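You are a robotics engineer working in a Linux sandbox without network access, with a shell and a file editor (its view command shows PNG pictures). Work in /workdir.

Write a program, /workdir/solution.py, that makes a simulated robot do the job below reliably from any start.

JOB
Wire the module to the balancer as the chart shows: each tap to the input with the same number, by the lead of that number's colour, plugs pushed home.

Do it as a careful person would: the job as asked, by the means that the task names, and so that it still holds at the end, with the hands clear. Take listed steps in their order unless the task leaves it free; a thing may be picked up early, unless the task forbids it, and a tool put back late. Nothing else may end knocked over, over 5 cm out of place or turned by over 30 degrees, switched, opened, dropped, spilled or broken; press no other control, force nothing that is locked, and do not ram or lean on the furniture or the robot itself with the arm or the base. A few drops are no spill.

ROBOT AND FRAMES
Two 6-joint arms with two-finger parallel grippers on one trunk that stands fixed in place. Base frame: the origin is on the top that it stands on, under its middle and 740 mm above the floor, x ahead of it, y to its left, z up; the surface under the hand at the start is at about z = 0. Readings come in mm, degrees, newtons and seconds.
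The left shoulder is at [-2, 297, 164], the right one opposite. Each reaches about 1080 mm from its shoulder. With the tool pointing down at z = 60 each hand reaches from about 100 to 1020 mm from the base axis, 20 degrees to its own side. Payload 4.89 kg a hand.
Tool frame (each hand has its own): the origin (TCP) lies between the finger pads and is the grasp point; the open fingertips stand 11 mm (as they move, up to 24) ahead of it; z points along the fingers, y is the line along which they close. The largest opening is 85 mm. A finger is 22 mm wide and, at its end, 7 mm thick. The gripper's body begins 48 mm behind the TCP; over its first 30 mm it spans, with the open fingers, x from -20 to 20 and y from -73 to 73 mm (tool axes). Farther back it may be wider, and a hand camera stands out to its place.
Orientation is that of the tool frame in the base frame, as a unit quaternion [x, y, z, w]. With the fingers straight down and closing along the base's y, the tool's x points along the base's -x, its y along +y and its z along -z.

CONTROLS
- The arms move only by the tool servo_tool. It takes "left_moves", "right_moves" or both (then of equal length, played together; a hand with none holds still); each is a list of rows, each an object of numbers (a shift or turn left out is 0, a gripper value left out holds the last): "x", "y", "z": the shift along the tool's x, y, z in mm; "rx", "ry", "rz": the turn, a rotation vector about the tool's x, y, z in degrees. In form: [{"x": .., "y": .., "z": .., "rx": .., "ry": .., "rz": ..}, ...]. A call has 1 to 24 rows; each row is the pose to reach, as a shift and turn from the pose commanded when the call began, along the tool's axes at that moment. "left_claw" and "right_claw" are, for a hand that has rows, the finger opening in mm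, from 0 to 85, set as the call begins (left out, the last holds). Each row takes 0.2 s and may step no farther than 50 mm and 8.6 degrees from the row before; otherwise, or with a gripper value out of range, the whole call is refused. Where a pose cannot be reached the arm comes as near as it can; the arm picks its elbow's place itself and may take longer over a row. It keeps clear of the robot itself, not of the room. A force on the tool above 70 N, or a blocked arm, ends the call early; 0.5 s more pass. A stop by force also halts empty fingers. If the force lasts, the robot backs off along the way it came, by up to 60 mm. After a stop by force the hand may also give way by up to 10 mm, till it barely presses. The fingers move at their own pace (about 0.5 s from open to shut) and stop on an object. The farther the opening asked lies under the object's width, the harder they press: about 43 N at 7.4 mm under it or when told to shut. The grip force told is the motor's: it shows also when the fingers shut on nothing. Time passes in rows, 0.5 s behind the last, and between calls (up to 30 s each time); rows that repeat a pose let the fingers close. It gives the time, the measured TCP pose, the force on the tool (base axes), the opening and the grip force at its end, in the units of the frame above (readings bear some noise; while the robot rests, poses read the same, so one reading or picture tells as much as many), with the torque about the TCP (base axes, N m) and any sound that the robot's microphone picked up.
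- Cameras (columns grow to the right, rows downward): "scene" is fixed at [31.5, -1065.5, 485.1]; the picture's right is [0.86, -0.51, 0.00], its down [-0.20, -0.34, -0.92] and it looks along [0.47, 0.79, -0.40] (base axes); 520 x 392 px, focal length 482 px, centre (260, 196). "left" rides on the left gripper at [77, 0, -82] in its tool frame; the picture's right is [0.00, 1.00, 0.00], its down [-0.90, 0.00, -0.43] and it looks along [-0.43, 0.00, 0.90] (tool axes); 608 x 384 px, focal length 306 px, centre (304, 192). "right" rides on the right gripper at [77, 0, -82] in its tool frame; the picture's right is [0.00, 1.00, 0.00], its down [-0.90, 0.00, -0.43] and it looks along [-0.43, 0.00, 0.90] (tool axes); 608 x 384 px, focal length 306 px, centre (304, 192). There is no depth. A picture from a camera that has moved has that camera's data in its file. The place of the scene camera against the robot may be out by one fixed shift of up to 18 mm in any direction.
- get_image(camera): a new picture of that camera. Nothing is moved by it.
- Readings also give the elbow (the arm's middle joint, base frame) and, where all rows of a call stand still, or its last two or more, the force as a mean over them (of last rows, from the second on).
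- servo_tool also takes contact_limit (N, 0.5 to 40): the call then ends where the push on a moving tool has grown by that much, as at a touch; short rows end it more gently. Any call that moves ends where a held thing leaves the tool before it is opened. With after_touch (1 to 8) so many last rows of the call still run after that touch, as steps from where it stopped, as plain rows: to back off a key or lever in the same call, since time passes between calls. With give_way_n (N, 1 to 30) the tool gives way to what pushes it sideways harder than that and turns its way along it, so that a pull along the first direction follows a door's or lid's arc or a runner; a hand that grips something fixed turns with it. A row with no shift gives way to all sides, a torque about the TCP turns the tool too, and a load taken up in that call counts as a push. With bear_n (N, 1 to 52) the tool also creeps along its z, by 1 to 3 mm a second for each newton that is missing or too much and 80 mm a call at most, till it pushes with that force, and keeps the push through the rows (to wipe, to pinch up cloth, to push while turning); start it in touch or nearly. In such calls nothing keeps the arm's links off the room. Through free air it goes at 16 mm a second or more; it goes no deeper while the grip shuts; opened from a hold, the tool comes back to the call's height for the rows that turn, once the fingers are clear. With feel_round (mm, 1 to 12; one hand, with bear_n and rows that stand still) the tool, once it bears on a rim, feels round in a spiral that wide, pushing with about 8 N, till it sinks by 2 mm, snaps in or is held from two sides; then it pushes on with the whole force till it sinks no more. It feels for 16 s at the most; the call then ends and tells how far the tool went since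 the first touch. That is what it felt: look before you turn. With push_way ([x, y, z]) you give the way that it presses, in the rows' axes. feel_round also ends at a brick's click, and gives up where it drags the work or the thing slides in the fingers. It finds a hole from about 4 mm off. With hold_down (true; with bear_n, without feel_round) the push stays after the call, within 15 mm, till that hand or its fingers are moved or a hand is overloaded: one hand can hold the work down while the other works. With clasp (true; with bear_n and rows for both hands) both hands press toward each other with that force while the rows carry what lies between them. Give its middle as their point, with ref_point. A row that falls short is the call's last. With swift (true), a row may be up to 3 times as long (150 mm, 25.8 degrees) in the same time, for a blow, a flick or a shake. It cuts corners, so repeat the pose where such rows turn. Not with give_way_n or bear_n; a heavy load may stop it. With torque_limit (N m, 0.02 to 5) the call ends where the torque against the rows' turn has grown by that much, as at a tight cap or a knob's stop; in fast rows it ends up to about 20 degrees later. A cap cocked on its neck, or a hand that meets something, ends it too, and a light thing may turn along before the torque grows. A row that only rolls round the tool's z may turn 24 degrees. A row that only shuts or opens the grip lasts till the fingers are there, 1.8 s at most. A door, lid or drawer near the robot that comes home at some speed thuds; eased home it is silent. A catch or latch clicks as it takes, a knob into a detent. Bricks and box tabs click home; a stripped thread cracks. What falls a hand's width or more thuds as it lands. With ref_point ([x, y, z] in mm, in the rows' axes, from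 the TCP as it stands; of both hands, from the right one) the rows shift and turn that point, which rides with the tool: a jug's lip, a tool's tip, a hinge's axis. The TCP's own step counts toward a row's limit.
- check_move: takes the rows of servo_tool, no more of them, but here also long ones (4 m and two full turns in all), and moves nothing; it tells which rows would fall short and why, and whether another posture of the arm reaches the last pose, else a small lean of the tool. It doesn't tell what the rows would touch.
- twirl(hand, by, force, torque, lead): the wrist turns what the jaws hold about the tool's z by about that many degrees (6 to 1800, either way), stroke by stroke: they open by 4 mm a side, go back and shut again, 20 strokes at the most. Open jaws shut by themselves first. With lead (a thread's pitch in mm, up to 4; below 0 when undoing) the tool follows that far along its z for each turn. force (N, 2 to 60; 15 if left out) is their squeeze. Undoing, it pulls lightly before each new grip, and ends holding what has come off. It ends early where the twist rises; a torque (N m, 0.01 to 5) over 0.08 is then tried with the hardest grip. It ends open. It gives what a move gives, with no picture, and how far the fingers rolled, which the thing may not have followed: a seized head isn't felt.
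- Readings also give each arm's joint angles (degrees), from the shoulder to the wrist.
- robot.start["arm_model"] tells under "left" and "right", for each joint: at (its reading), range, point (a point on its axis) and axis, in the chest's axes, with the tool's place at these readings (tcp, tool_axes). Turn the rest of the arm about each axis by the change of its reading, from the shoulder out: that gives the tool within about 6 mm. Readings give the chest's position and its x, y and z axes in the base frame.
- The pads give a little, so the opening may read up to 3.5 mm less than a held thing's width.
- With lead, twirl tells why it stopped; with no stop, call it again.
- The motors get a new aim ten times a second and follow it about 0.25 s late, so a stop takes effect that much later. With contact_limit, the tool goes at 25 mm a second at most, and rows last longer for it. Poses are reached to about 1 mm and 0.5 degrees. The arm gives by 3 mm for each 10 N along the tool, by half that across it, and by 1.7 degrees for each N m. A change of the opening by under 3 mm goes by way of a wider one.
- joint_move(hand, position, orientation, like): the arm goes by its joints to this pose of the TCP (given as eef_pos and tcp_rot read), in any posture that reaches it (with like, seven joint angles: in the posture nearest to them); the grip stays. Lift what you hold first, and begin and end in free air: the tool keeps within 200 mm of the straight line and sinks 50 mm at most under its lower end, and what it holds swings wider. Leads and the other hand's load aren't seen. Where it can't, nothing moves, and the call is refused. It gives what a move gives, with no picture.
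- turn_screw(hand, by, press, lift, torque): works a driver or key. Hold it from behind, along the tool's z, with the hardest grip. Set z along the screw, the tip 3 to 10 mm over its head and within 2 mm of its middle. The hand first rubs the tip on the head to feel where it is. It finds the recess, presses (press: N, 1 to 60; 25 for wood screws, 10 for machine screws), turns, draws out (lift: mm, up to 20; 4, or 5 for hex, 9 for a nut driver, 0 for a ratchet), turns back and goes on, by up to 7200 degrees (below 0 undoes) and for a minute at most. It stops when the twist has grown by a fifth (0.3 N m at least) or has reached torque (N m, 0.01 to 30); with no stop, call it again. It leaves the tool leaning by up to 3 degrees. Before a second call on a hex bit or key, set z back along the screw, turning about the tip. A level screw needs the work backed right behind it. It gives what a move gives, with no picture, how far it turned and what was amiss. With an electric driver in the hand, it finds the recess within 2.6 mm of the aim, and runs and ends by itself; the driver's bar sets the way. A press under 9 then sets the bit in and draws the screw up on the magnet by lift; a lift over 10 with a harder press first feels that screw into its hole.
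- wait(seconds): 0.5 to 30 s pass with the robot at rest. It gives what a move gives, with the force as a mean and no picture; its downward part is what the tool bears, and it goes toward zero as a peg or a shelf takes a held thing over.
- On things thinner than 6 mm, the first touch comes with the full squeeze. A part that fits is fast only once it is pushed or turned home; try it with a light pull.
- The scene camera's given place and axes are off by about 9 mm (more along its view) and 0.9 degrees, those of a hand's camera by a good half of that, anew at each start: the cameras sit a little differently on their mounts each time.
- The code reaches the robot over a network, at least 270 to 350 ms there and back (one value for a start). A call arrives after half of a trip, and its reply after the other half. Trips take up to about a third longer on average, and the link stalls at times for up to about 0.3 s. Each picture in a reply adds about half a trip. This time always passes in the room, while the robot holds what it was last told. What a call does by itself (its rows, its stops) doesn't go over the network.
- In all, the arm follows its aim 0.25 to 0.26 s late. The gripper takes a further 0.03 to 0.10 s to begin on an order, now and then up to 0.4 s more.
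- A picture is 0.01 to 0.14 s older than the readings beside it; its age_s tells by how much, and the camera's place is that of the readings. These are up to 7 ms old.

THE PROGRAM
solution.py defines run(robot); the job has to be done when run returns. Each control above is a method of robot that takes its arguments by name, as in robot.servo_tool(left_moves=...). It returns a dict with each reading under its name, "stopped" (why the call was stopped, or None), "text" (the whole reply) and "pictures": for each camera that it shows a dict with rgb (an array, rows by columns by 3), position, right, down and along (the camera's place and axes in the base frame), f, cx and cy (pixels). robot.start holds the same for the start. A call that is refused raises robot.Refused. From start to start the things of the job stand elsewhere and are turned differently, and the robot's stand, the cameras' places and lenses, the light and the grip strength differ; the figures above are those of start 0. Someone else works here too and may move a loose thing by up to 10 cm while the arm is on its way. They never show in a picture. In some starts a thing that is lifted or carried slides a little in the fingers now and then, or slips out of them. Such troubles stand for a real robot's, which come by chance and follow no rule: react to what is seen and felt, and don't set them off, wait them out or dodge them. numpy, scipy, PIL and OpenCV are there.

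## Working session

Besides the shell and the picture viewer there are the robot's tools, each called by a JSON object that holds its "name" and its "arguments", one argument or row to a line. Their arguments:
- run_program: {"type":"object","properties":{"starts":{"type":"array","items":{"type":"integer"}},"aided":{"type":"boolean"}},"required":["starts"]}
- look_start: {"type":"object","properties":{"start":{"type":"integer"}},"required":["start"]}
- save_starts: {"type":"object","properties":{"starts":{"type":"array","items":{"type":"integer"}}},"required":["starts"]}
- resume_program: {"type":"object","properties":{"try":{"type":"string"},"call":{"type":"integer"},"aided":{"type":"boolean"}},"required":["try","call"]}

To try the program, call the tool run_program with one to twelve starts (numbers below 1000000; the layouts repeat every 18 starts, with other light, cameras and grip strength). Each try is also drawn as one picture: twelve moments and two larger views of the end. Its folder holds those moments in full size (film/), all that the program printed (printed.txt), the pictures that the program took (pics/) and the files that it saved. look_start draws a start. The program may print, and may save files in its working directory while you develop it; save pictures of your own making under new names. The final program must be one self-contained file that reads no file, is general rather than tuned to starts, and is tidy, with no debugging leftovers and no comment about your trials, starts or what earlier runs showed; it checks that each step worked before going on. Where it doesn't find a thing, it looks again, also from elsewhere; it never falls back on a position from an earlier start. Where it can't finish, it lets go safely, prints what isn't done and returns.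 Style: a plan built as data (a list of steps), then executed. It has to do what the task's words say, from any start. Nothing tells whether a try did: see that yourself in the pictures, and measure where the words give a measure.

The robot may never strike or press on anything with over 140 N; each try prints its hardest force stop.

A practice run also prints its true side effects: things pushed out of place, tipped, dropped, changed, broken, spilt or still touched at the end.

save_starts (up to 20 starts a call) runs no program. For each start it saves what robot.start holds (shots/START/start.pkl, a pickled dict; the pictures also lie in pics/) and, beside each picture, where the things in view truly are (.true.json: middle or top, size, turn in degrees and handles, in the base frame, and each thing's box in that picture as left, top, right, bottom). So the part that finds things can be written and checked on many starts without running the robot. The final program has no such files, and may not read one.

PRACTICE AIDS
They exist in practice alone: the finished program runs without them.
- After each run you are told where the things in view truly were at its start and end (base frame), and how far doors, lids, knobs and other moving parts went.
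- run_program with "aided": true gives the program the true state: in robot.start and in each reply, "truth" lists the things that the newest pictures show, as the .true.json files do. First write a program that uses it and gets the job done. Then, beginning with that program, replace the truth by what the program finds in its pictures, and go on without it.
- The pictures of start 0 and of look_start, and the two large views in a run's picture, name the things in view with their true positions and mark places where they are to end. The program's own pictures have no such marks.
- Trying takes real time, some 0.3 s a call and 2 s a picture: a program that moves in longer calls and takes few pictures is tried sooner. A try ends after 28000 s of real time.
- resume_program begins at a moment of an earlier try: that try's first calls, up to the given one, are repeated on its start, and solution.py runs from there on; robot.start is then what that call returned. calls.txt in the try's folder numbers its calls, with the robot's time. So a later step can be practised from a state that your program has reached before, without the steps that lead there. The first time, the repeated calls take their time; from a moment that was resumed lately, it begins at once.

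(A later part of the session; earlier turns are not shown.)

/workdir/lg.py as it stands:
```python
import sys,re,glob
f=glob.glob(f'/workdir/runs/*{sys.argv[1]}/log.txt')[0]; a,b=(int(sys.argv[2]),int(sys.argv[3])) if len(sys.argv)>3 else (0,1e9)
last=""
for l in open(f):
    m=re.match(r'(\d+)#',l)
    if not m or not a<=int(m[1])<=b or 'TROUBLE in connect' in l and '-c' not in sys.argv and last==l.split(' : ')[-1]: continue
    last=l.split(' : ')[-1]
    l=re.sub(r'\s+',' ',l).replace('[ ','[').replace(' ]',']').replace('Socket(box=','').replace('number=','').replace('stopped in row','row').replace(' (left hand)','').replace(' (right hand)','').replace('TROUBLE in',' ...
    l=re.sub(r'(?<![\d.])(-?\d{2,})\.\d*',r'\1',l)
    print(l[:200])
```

```bash
cd /workdir && python3 cw.py 5 75 75:420,-77,170:330,333,336,339,342 82:388,-92,170:352,355,358,361,364 77:385,-78,170:383,386,389 && cat src/p4_paint.py src/p6_plug.py
```

```text
# ---------------------------------------------------------------- colours

PAINTS = {"black": (0.32, 0.32, 0.34), "brown": (0.80, 0.50, 0.34), "red": (1.36, 0.28, 0.28),
          "orange": (1.80, 0.90, 0.36), "yellow": (1.82, 1.54, 0.38), "green": (0.36, 1.00, 0.55),
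          "blue": (0.36, 0.62, 1.27), "white": (1.62, 1.62, 1.62), "gold": (1.36, 1.10, 0.48)}
PAINT_INDEX = {name: k for k, name in enumerate(PAINTS)}
COLOURS = tuple(PAINTS)[:8]
BACKDROP = len(PAINTS)


def paint_table(mat):
    """For a camera that shows the mat in this colour: how likely each paint is to show as each RGB value."""
    random, count = np.random.default_rng(0), 60000
    tables = []
    for paint in PAINTS.values():
        shade, gloss = random.triangular(0.3, 0.85, 1.7, (count, 1)), random.exponential(0.13, (count, 1))
        cover = np.minimum(random.uniform(0.5, 2.5, (count, 1)), 1)
        blend = cover * (np.multiply(paint, shade) + gloss) + (1 - cover) * MAT_PAINT * random.normal(0.95, 0.15, (count, 1))
        rgb = blend * mat / MAT_PAINT * random.normal(1, 0.025, (count, 3))
        cells = np.ravel_multi_index(np.clip(rgb, 0, 255).astype(int).T >> 2, (64,) * 3)
        counts = np.bincount(cells, minlength=64 ** 3).reshape((64,) * 3).astype(np.float32)
        tables.append(ndimage.gaussian_filter(counts, 1.0).ravel() / (count * 64))
    return np.minimum(np.stack(tables, axis=1), 6e-5)


def paint_likelihoods(table, rgb):
    cells = (rgb >> 2).astype(np.int32)
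    return table[(cells[..., 0] * 64 + cells[..., 1]) * 64 + cells[..., 2]]


def surface_likelihood(rgb, usual, seen, reach, evenness):
    """How likely a plain surface is to show as each pixel, whether lit like its surroundings or in shadow."""
    along = rgb @ unit(usual).astype(np.float32)
    spread = 2.2 + 0.009 * along
    off = np.maximum(dots(rgb, rgb) - along ** 2, 0) / spread ** 2
    length = np.linalg.norm(usual) + 1
    plain = (seen & (off < 12) & (along > 0.5 * length)).astype(np.float32)
    local = (cv2.blur(along * plain, (reach, reach)) + 0.02 * length) / (cv2.blur(plain, (reach, reach)) + 0.02)
    light = along / local
    share = np.exp(-0.5 * ((light - 1) / evenness) ** 2) / (2.5 * evenness) + np.clip(4 * light - 1.5, 0, 1) * (light < 1)
    return (1 + off / 8) ** -5 / (2 * np.pi * spread ** 2) * share / local


def robot_solids(view):
    """Boxes for the parts of the robot that the camera may see."""
    solids = []
    for hand, (T, opening) in view.tools.items():
        blocks = list(finger_blocks(opening))[:3 if hand == view.hand else 4]
        blocks += [(middle * [1, -1, 1], size) for middle, size in blocks]
        solids += [Box(T @ pose(middle), size, ("black",)) for middle, size in blocks]
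        links = zip(solve_arm(hand, T)[2][0], LINK_RADII)
        solids += [Box(pose(middle), [1.7 * radius] * 3, COLOURS) for middle, radius in links
                   if distance(middle, view.eye) > 2.5 * radius]
        if hand != view.hand:
            solids.append(Box(T @ pose([25, 0, -105]), [160, 60, 50], ("black", "white")))
    return solids


def render(view, solids):
    """At half size: each pixel's depth, and the face seen there as 3 * solid + axis, or -1 for the mat."""
    rows, columns = np.array(view.rgb.shape[:2]) // 2
    pixels = np.dstack(np.meshgrid(np.arange(columns), np.arange(rows))) * 2 + 0.5
    rays = view.rays(pixels)
    rays /= (rays @ view.T[:3, 2])[..., None]
    depth, faces = np.full((rows, columns), np.inf, np.float32), np.full((rows, columns), -1, np.int16)
    for k, solid in enumerate(solids):
        corners = solid.corners()
        if view.depth(corners).max() > 1:
            low, high = (np.clip(f(view.project(corners), axis=0) / 2 + pad, 0, [columns, rows]).astype(int)
                         for f, pad in ((np.min, -4), (np.max, 5)))
            window = np.s_[low[1]:high[1], low[0]:high[0]]
            reach, axis = solid.hit(view.eye, rays[window], 0.7)
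            nearer = reach < depth[window]
            depth[window][nearer], faces[window][nearer] = reach[nearer], 3 * k + axis[nearer]
    return depth, faces


def interpret(view, solids, table):
    """Give the view its depth of known things and, for each pixel, the shares of the paints and of the backdrop."""
    solids = list(solids) + robot_solids(view)
    depth, faces = (cv2.resize(image, view.rgb.shape[1::-1], interpolation=cv2.INTER_NEAREST)
                    for image in render(view, solids))
    rgb = cv2.GaussianBlur(view.rgb, (0, 0), 0.6)
    paints = paint_likelihoods(table, rgb)
    rgb = rgb.astype(np.float32)
    on_mat = faces < 0
    mat = np.median(rgb[on_mat][::7], axis=0) if on_mat.mean() > 0.3 else view.mat
    backdrop = surface_likelihood(rgb, mat, on_mat, 61, 0.14)
    for face, window in enumerate(ndimage.find_objects(faces + 1)):
        if window is not None:
            seen = faces[window] == face
            reach = int(np.clip(36 * view.f / np.median(depth[window][seen]), 9, 99)) | 1
            plain = surface_likelihood(rgb[window], np.median(rgb[window][seen], axis=0), seen, reach, 0.055)
            alike = paints[window][..., [PAINT_INDEX[name] for name in solids[face // 3].paints]].sum(axis=2)
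            backdrop[window][seen] = (0.3 * backdrop[window] + 0.8 * alike + plain)[seen]
    shares = np.dstack([paints, backdrop])
    view.shares = (255 * shares / (shares.sum(axis=2, keepdims=True) + 2e-8)).astype(np.uint8)
    view.known_depth = depth


def evidence(view, paint):
    """For each pixel, from 1 if it shows this paint to -1 if it shows the backdrop; near 0 where it cannot be told."""
    own, backdrop = (view.shares[..., k] / np.float32(255) for k in (PAINT_INDEX[paint], BACKDROP))
    value = own - backdrop - 0.3 * (1 - own - backdrop)
    return np.where(np.isfinite(view.known_depth) & (own > 0.03), np.maximum(value, np.float32(-0.1)), value)


# ---------------------------------------------------------------- plugs

# A plug's frame: the origin is in the middle of its body, z runs along the pin and x along the lead's boot.
BODY = np.array([7.5, 6.5, 16.0])
PIN_LENGTH, PIN_TIP, BOOT_AT = 18.0, 34.0, 8.0
PIN_POINTS = np.array([[0, 0, z] for z in np.linspace(18, 32.5, 6)])
BOOT_POINTS = np.array([[x, 0, BOOT_AT] for x in np.linspace(9, 21.5, 6)])
LEAD_ROOT, BOOT_END = np.array([17.0, 0.0, BOOT_AT]), np.array([20.0, 0.0, BOOT_AT])
OUTLINE = np.vstack([Box(np.eye(4), 2 * BODY - 1.4).corners(), LEAD_ROOT, UP * PIN_TIP])
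LOOK_ALIKE_TURNS = [pose(axes=turn([1, 0, 0], flip) @ turn(UP, roll)) for flip in (0, 180) for roll in (0, 90, 180, 270)]


def body_samples():
    """Points on the three faces and nine edges that an eye on the plug's positive side sees, with axis and extent."""
    cells = [(np.arange(count) + 0.5) / count * 2 - 1 for count in (4, 4, 8)]
    faces, edges = [], []
    for axis in range(3):
        grid = list(itertools.product(*(cells[k] if k != axis else [1] for k in range(3))))
        area = 4 * BODY.prod() / BODY[axis] / len(grid)
        faces += [(*np.multiply(point, BODY - 0.3), axis, area) for point in grid]
        for signs in ((1, 1), (1, -1), (-1, 1)):
            length = 1.7 * BODY[axis] / len(cells[axis]) * (0.5 if signs == (1, 1) else 1)
            edges += [(*np.insert(np.array(signs, float), axis, 0.85 * t) * (BODY - 0.45), axis, length) for t in cells[axis]]
    return np.array(faces), np.array(edges)


FACE_SAMPLES, EDGE_SAMPLES = body_samples()


class Patch:
    """The part of a view round a point, made ready for scoring poses of a plug of one colour."""

    SIZE, SCALE, DIRECTIONS = 240, 2.0, 12

    def __init__(self, view, colour, point):
        self.view = view
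        self.zoom = self.SCALE * view.depth(point) / view.f
        self.origin = self.SIZE / 2 - self.zoom * view.project(point)
        warp = np.column_stack([np.eye(2) * self.zoom, self.origin])

        def cut(image, outside=0.0, flags=cv2.INTER_LINEAR):
            return cv2.warpAffine(image.astype(np.float32), warp, (self.SIZE,) * 2, flags=flags, borderValue=outside)

        self.known_depth = cut(np.minimum(view.known_depth, 1e4), flags=cv2.INTER_NEAREST)
        red, green, blue = np.log(cut(view.rgb * (MAT_PAINT / view.mat), tuple(MAT_PAINT)) + 0.04).transpose(2, 0, 1)
        gold = np.clip(((red + green) / 2 - blue - 0.05) / 0.5, 0, 1) * np.exp(-np.maximum(np.abs(red - green - 0.15) - 0.15, 0) * 6)
        regions = [cut(evidence(view, colour)), gold]
        self.regions = {blur: [cv2.GaussianBlur(region, (0, 0), blur * self.SCALE * k) for region, k in zip(regions, (1, 0.55))]
                        for blur in (2.4, 1.1)}
        light = cv2.GaussianBlur(cut(np.log(view.rgb + 20.0), (4.5,) * 3), (0, 0), 0.6 * self.SCALE)
        across, down = (cv2.Sobel(light, -1, *order) * (self.SCALE / 8) for order in ((1, 0), (0, 1)))
        angles = np.arange(self.DIRECTIONS) * np.pi / self.DIRECTIONS
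        slopes = np.array([np.linalg.norm(np.cos(a) * down - np.sin(a) * across, axis=2) for a in angles], np.float32)
        slopes = np.maximum(slopes - np.roll(slopes, self.DIRECTIONS // 2, axis=0), 0)
        self.edges = (slopes / (slopes + 0.07)).reshape(-1, self.SIZE)

    def score(self, poses, blur, pin=1.0):
        """How well each pose fits, and what a perfect fit would get; both in square mm of the plug's outline."""
        view = self.view
        eye = np.einsum("nji,nj->ni", poses[:, :3, :3], view.eye - poses[:, :3, 3])
        toward, signs = unit(eye), np.where(eye < 0, -1.0, 1.0)[:, None]
        facing, across = np.abs(toward), np.sqrt(np.maximum(1 - toward ** 2, 0))
        stalks = np.vstack([PIN_POINTS, BOOT_POINTS])
        local = np.concatenate([FACE_SAMPLES[:, :3] * signs, stalks + 0 * signs, EDGE_SAMPLES[:, :3] * signs], axis=1)
        axes = poses[:, :3, :3].transpose(0, 2, 1) @ view.T[:3, :3]
        middle = ((poses[:, :3, 3] - view.eye) @ view.T[:3, :3])[:, None]
        camera = (local @ axes + middle).astype(np.float32)
        pixels = camera[..., :2] / camera[..., 2:] * np.float32(view.f * self.zoom)
        pixels += (view.middle * self.zoom + self.origin).astype(np.float32)
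        seen = camera[..., 2] < cv2.remap(self.known_depth, pixels, None, cv2.INTER_NEAREST) + 3

        steps, spread = -stalks / (toward[:, None] + 1e-9), BODY / (facing[:, None] + 1e-9)
        enter, leave = (steps - spread).max(axis=2), (steps + spread).min(axis=2)
        free = enter > leave
        free[:, :6] |= leave[:, :6] < 0
        face_axis, edge_axis = FACE_SAMPLES[:, 3].astype(int), EDGE_SAMPLES[:, 3].astype(int)
        weights = np.concatenate([FACE_SAMPLES[:, 4] * facing[:, face_axis],
                                  free * np.repeat(across[:, [2, 0]] * [30 * pin, 20], 6, axis=1),
                                  2.6 * EDGE_SAMPLES[:, 4] * across[:, edge_axis]], axis=1) * seen

        slant = axes[..., :2] - middle[..., :2] * axes[..., 2:] / middle[..., 2:]
        direction = np.round(np.arctan2(slant[..., 1], slant[..., 0]) * self.DIRECTIONS / np.pi) % self.DIRECTIONS
        n = len(FACE_SAMPLES)
        pixels[:, n + 12:, 1] += direction[:, edge_axis] * self.SIZE
        own, gold = self.regions[blur]
        values = np.concatenate([cv2.remap(image, np.ascontiguousarray(part), None, cv2.INTER_LINEAR) for image, part in
                                 zip((own, gold, own, self.edges), np.split(pixels, [n, n + 6, n + 12], axis=1))], axis=1)
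        along = unit(slant[:, 2]).astype(np.float32)[:, None] * self.SCALE
        aside = along[..., ::-1] * np.float32([1, -1])
        flanks = [cv2.remap(gold, pixels[:, n:n + 6] + k * aside, None, cv2.INTER_LINEAR) for k in (-3.3, -1, 1, 3.3)]
        cap = cv2.remap(gold, pixels[:, n + 5:n + 6] + along * np.float32([[0], [2.8]]), None, cv2.INTER_LINEAR)
        values[:, n:n + 6] = 0.4 * (values[:, n:n + 6] + flanks[1] + flanks[2]) - 0.5 * (flanks[0] + flanks[3]) - 0.2
        values[:, n + 5] += 1.5 * (cap[:, 0] - cap[:, 1]) - 0.7
        values[:, n + 12:] -= 0.15
        return (values * weights).sum(axis=1), 0.75 * weights.sum(axis=1)


def climb(score, poses, spreads, tries, random):
    """Improve each pose by random steps.  Gives the poses and their scores, best first."""
    best = score(poses)
    for spread in spreads:
        children = jiggled(np.repeat(poses, tries, axis=0), spread, random).reshape(len(poses), tries, 4, 4)
        scores = score(children.reshape(-1, 4, 4)).reshape(len(poses), tries)
        better = scores.max(axis=1) > best
        poses = np.where(better[:, None, None], children[np.arange(len(poses)), scores.argmax(axis=1)], poses)
        best = np.maximum(best, scores.max(axis=1))
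    order = np.argsort(-best)
    return poses[order], best[order]


def shrinking(first, last, count, shape=(1, 1, 1, 4, 4, 7)):
    return np.outer(np.geomspace(first, last, count), shape)


Fit = namedtuple("Fit", "T quality lead")


def fit_plug(views, colour, point, things, strips, holes):
    """The pose of the plug near the point, how well it fits (1 is perfect), and its lead over any other pose.

    It keeps out of the things, but its pin may be in one of the holes and its lead may be pinched in a strip."""
    random = np.random.default_rng(1)
    patches = [Patch(view, colour, point) for view in views]
    things, strips = ([box for box in boxes if box.gap(point) < 45] for boxes in (things, strips))
    holes = holes[np.linalg.norm(holes - point, axis=1) < 50]

    def score(poses, blur=1.1):
        outline = OUTLINE @ poses[:, :3, :3].transpose(0, 2, 1) + poses[:, None, :3, 3]
        gaps = np.min([outline[..., 2]] + [thing.gap(outline) for thing in things], axis=0)
        for hole in holes:
            gaps[np.linalg.norm(outline[:, -1, :2] - hole[:2], axis=1) < 3, -1] = 0
        for strip in strips:
            gaps[strip.gap(outline[:, -2]) < 0, -2] = 0
        sunk = np.maximum(-gaps - 0.8, 0).sum(axis=1)
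        return sum(patch.score(poses, blur)[0] for patch in patches) - 6 * len(patches) * sunk

    def rough(poses):
        return score(poses, 2.4)

    poses = np.tile(np.eye(4), (2500, 1, 1))
    poses[:, :3, :3] = Rotation.from_quat(random.normal(size=(2500, 4))).as_matrix()
    poses[:, :3, 3] = point + random.normal(size=(2500, 3)) * 4.5
    upright = [pose(hole + UP * BODY[2], turn(UP, yaw) @ DOWN) for hole in holes for yaw in range(0, 360, 45)]
    poses = np.concatenate([poses[np.argsort(-rough(poses))[:24]], np.reshape(upright, (-1, 4, 4))])
    poses, _ = climb(rough, poses, shrinking(4, 1.5, 6), 10, random)
    poses = np.array([T @ change for T in poses[:3] for change in LOOK_ALIKE_TURNS] + list(poses[3:8]))
    poses, _ = climb(score, poses, shrinking(2.2, 0.7, 7), 12, random)
    poses = np.array([poses[0] @ change for change in LOOK_ALIKE_TURNS] + list(poses[1:4]))
    poses, scores = climb(score, poses, shrinking(1.2, 0.3, 9), 20, random)
    (T, *_), (best, *_) = climb(score, poses[:2], shrinking(0.6, 0.15, 8), 60, random)
    ideal = sum(patch.score(T[None], 1.1)[1][0] for patch in patches) + 150
    rival = max([s for other, s in zip(poses, scores) if angle_between(other, T) > 45], default=0)
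    return Fit(T, best / ideal, (best - rival) / ideal)


PINCHED = {"pin": np.array([[0, 0, 19], [0, 0, 33]]), "top": np.array([[-7, 0, -14], [7, 0, -14], [0, 0, 8]])}


def fit_held(views, colour, tool, grip, kind):
    """The pose of a held plug in the tool's frame, starting from the grip as last known, and how well it fits."""
    random = np.random.default_rng(1)
    patches = [Patch(view, colour, carry(tool @ grip, [0, 0, 9])) for view in views]
    pinched, pin = carry(grip, PINCHED[kind]).mean(axis=0), 8.0 if kind == "top" else 1.0

    def score(grips, blur=1.1):
        points = PINCHED[kind] @ grips[:, :3, :3].transpose(0, 2, 1) + grips[:, None, :3, 3]
        strain = 12 * (points[..., 1] ** 2).sum(axis=1) + 3 * np.linalg.norm(points.mean(axis=1) - pinched, axis=1)
        strain += 0.5 * angle_between(grips, grip)
        return sum(patch.score(tool @ grips, blur, pin)[0] for patch in patches) - pin * strain

    rolls = range(-165, 181, 15) if kind == "pin" else [0]
    grips = np.array([pose(pinched + [x, 0, z], turn([0, 1, 0], pitch)) @ pose(-pinched) @ grip @ pose(axes=turn(UP, roll))
                      for pitch in range(-48, 49, 8) for roll in rolls for x, z in ((0, 0), (-4, 0), (4, 0), (0, 4), (0, 9))])
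    shape = (1, 1, 1, 3, 3, 6) if kind == "pin" else (1, 0.4, 1, 1, 4, 1)
    grips = np.concatenate([grip[None], grips[np.argsort(-score(grips, 2.4))[:9]]])
    grips, _ = climb(score, grips, shrinking(2, 0.5, 8, shape), 20, random)
    (best, *_), _ = climb(score, grips[:2], shrinking(0.6, 0.12, 9, shape), 60, random)
    found, ideal = np.sum([patch.score((tool @ best)[None], 1.1, pin) for patch in patches], axis=0)[:, 0]
    return best, found / (ideal + 100)
```

View /workdir/v/a.png

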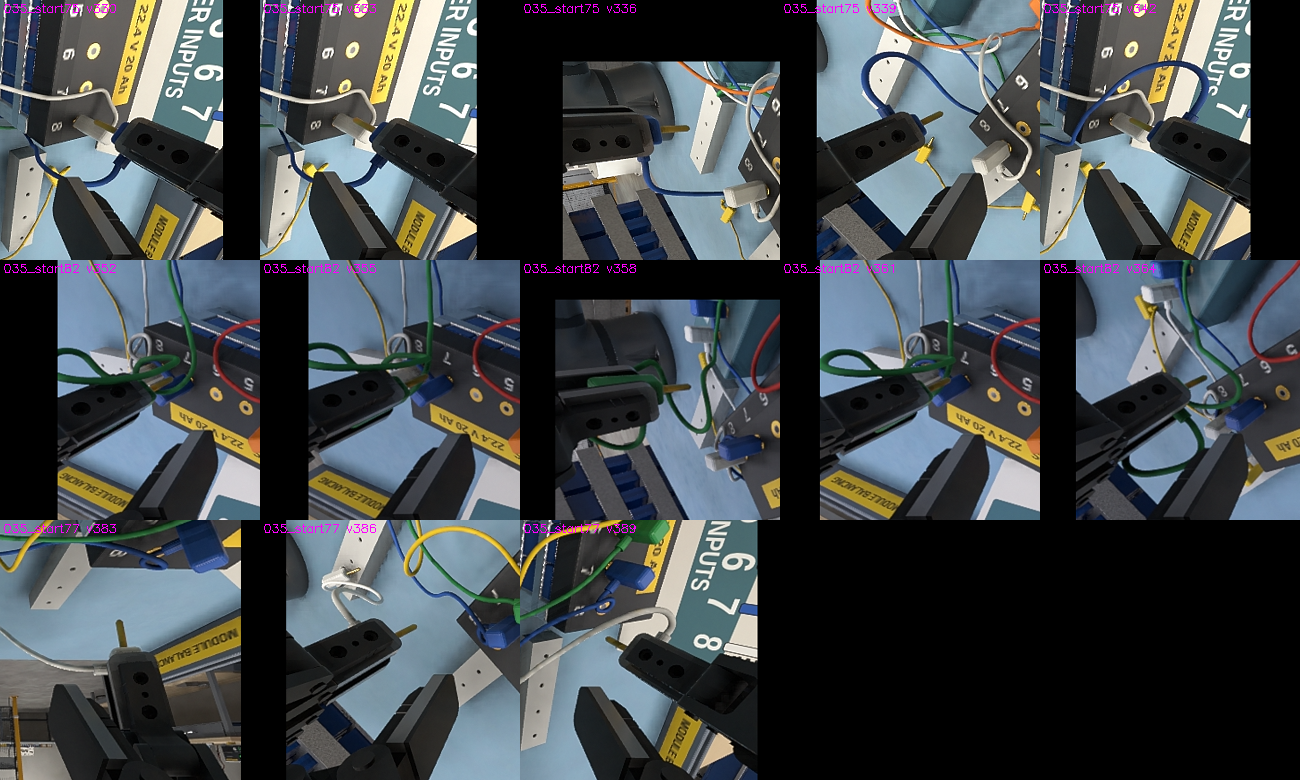

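```bash
cd /workdir && ls runs/035_start80 | grep -v "^view" ; python3 lg.py 035_start75 1020 1120 | cut -c1-150
```

```text
bench.pkl
calls.txt
film
film.png
fits.pkl
log.txt
noway.pkl
pics
printed.txt
reach.pkl
solution.py
1020#481 . l [258 341 70] F [-1.0, 0.2, 0.3] w 23 left hand out of reach, approached as far as the arm can: row 4 (row 4: the arm would meet the robot
1021#482 . l [258 341 70] F [0.1, -0.5, -0.6] w 23 left hand out of reach, approached as far as the arm can: row 2 (row 2: the arm would meet the robo
1024#484 !! seize : the fingers met something on the way in 
1024#484 PRINT wire lead 2: the fingers met something on the way in 
1024#484 locate ===== brown [module, balancer] stuck None pinches 0 redo 0 
1030#489 study [259 258 40] 
1052#499 fit brown [117, 118, 119] [259 258 39] q 0.24 lead 0.11 pin z -1.0 boot z 0.02 root 7.95 
1052#499 connect brown balancer, 1) 
1052#499 choice [117, 118, 119] 5.44 top True 
1052#499 seize top left merit 5.44 open 23 slant 1.12 wound -92 0 anchor [259 342 40] 
1068#507 light 14 0.0 
1070#508 lift 
1072#509 insert balancer, 1) 
1092#512 . r [71 47 460] F [-0.6, -0.7, -1.0] w 20 right hand out of reach, approached as far as the arm can: row 15 (row 15: the arm would meet the r
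1096#515 held brown top [120, 121] q 0.3 tip [1.9 -0.5 -1.5] deg 1.27 
1109#518 . l [261 76 103] F [-0.1, 0.4, 0.9] w 12 row 5: LIMIT 
1110#519 gauge True 0.72 sweep 0 
1116#522 . l [274 76 85] F [-0.9, 0.2, 2.3] w 12 heard: snap row 8: LIMIT 
1116#522 pushed 0.4 snap 1 F 2.3 boot 54 winding -39 view 
1119#524 locate ===== brown [module] stuck None pinches 0 redo 0 
```

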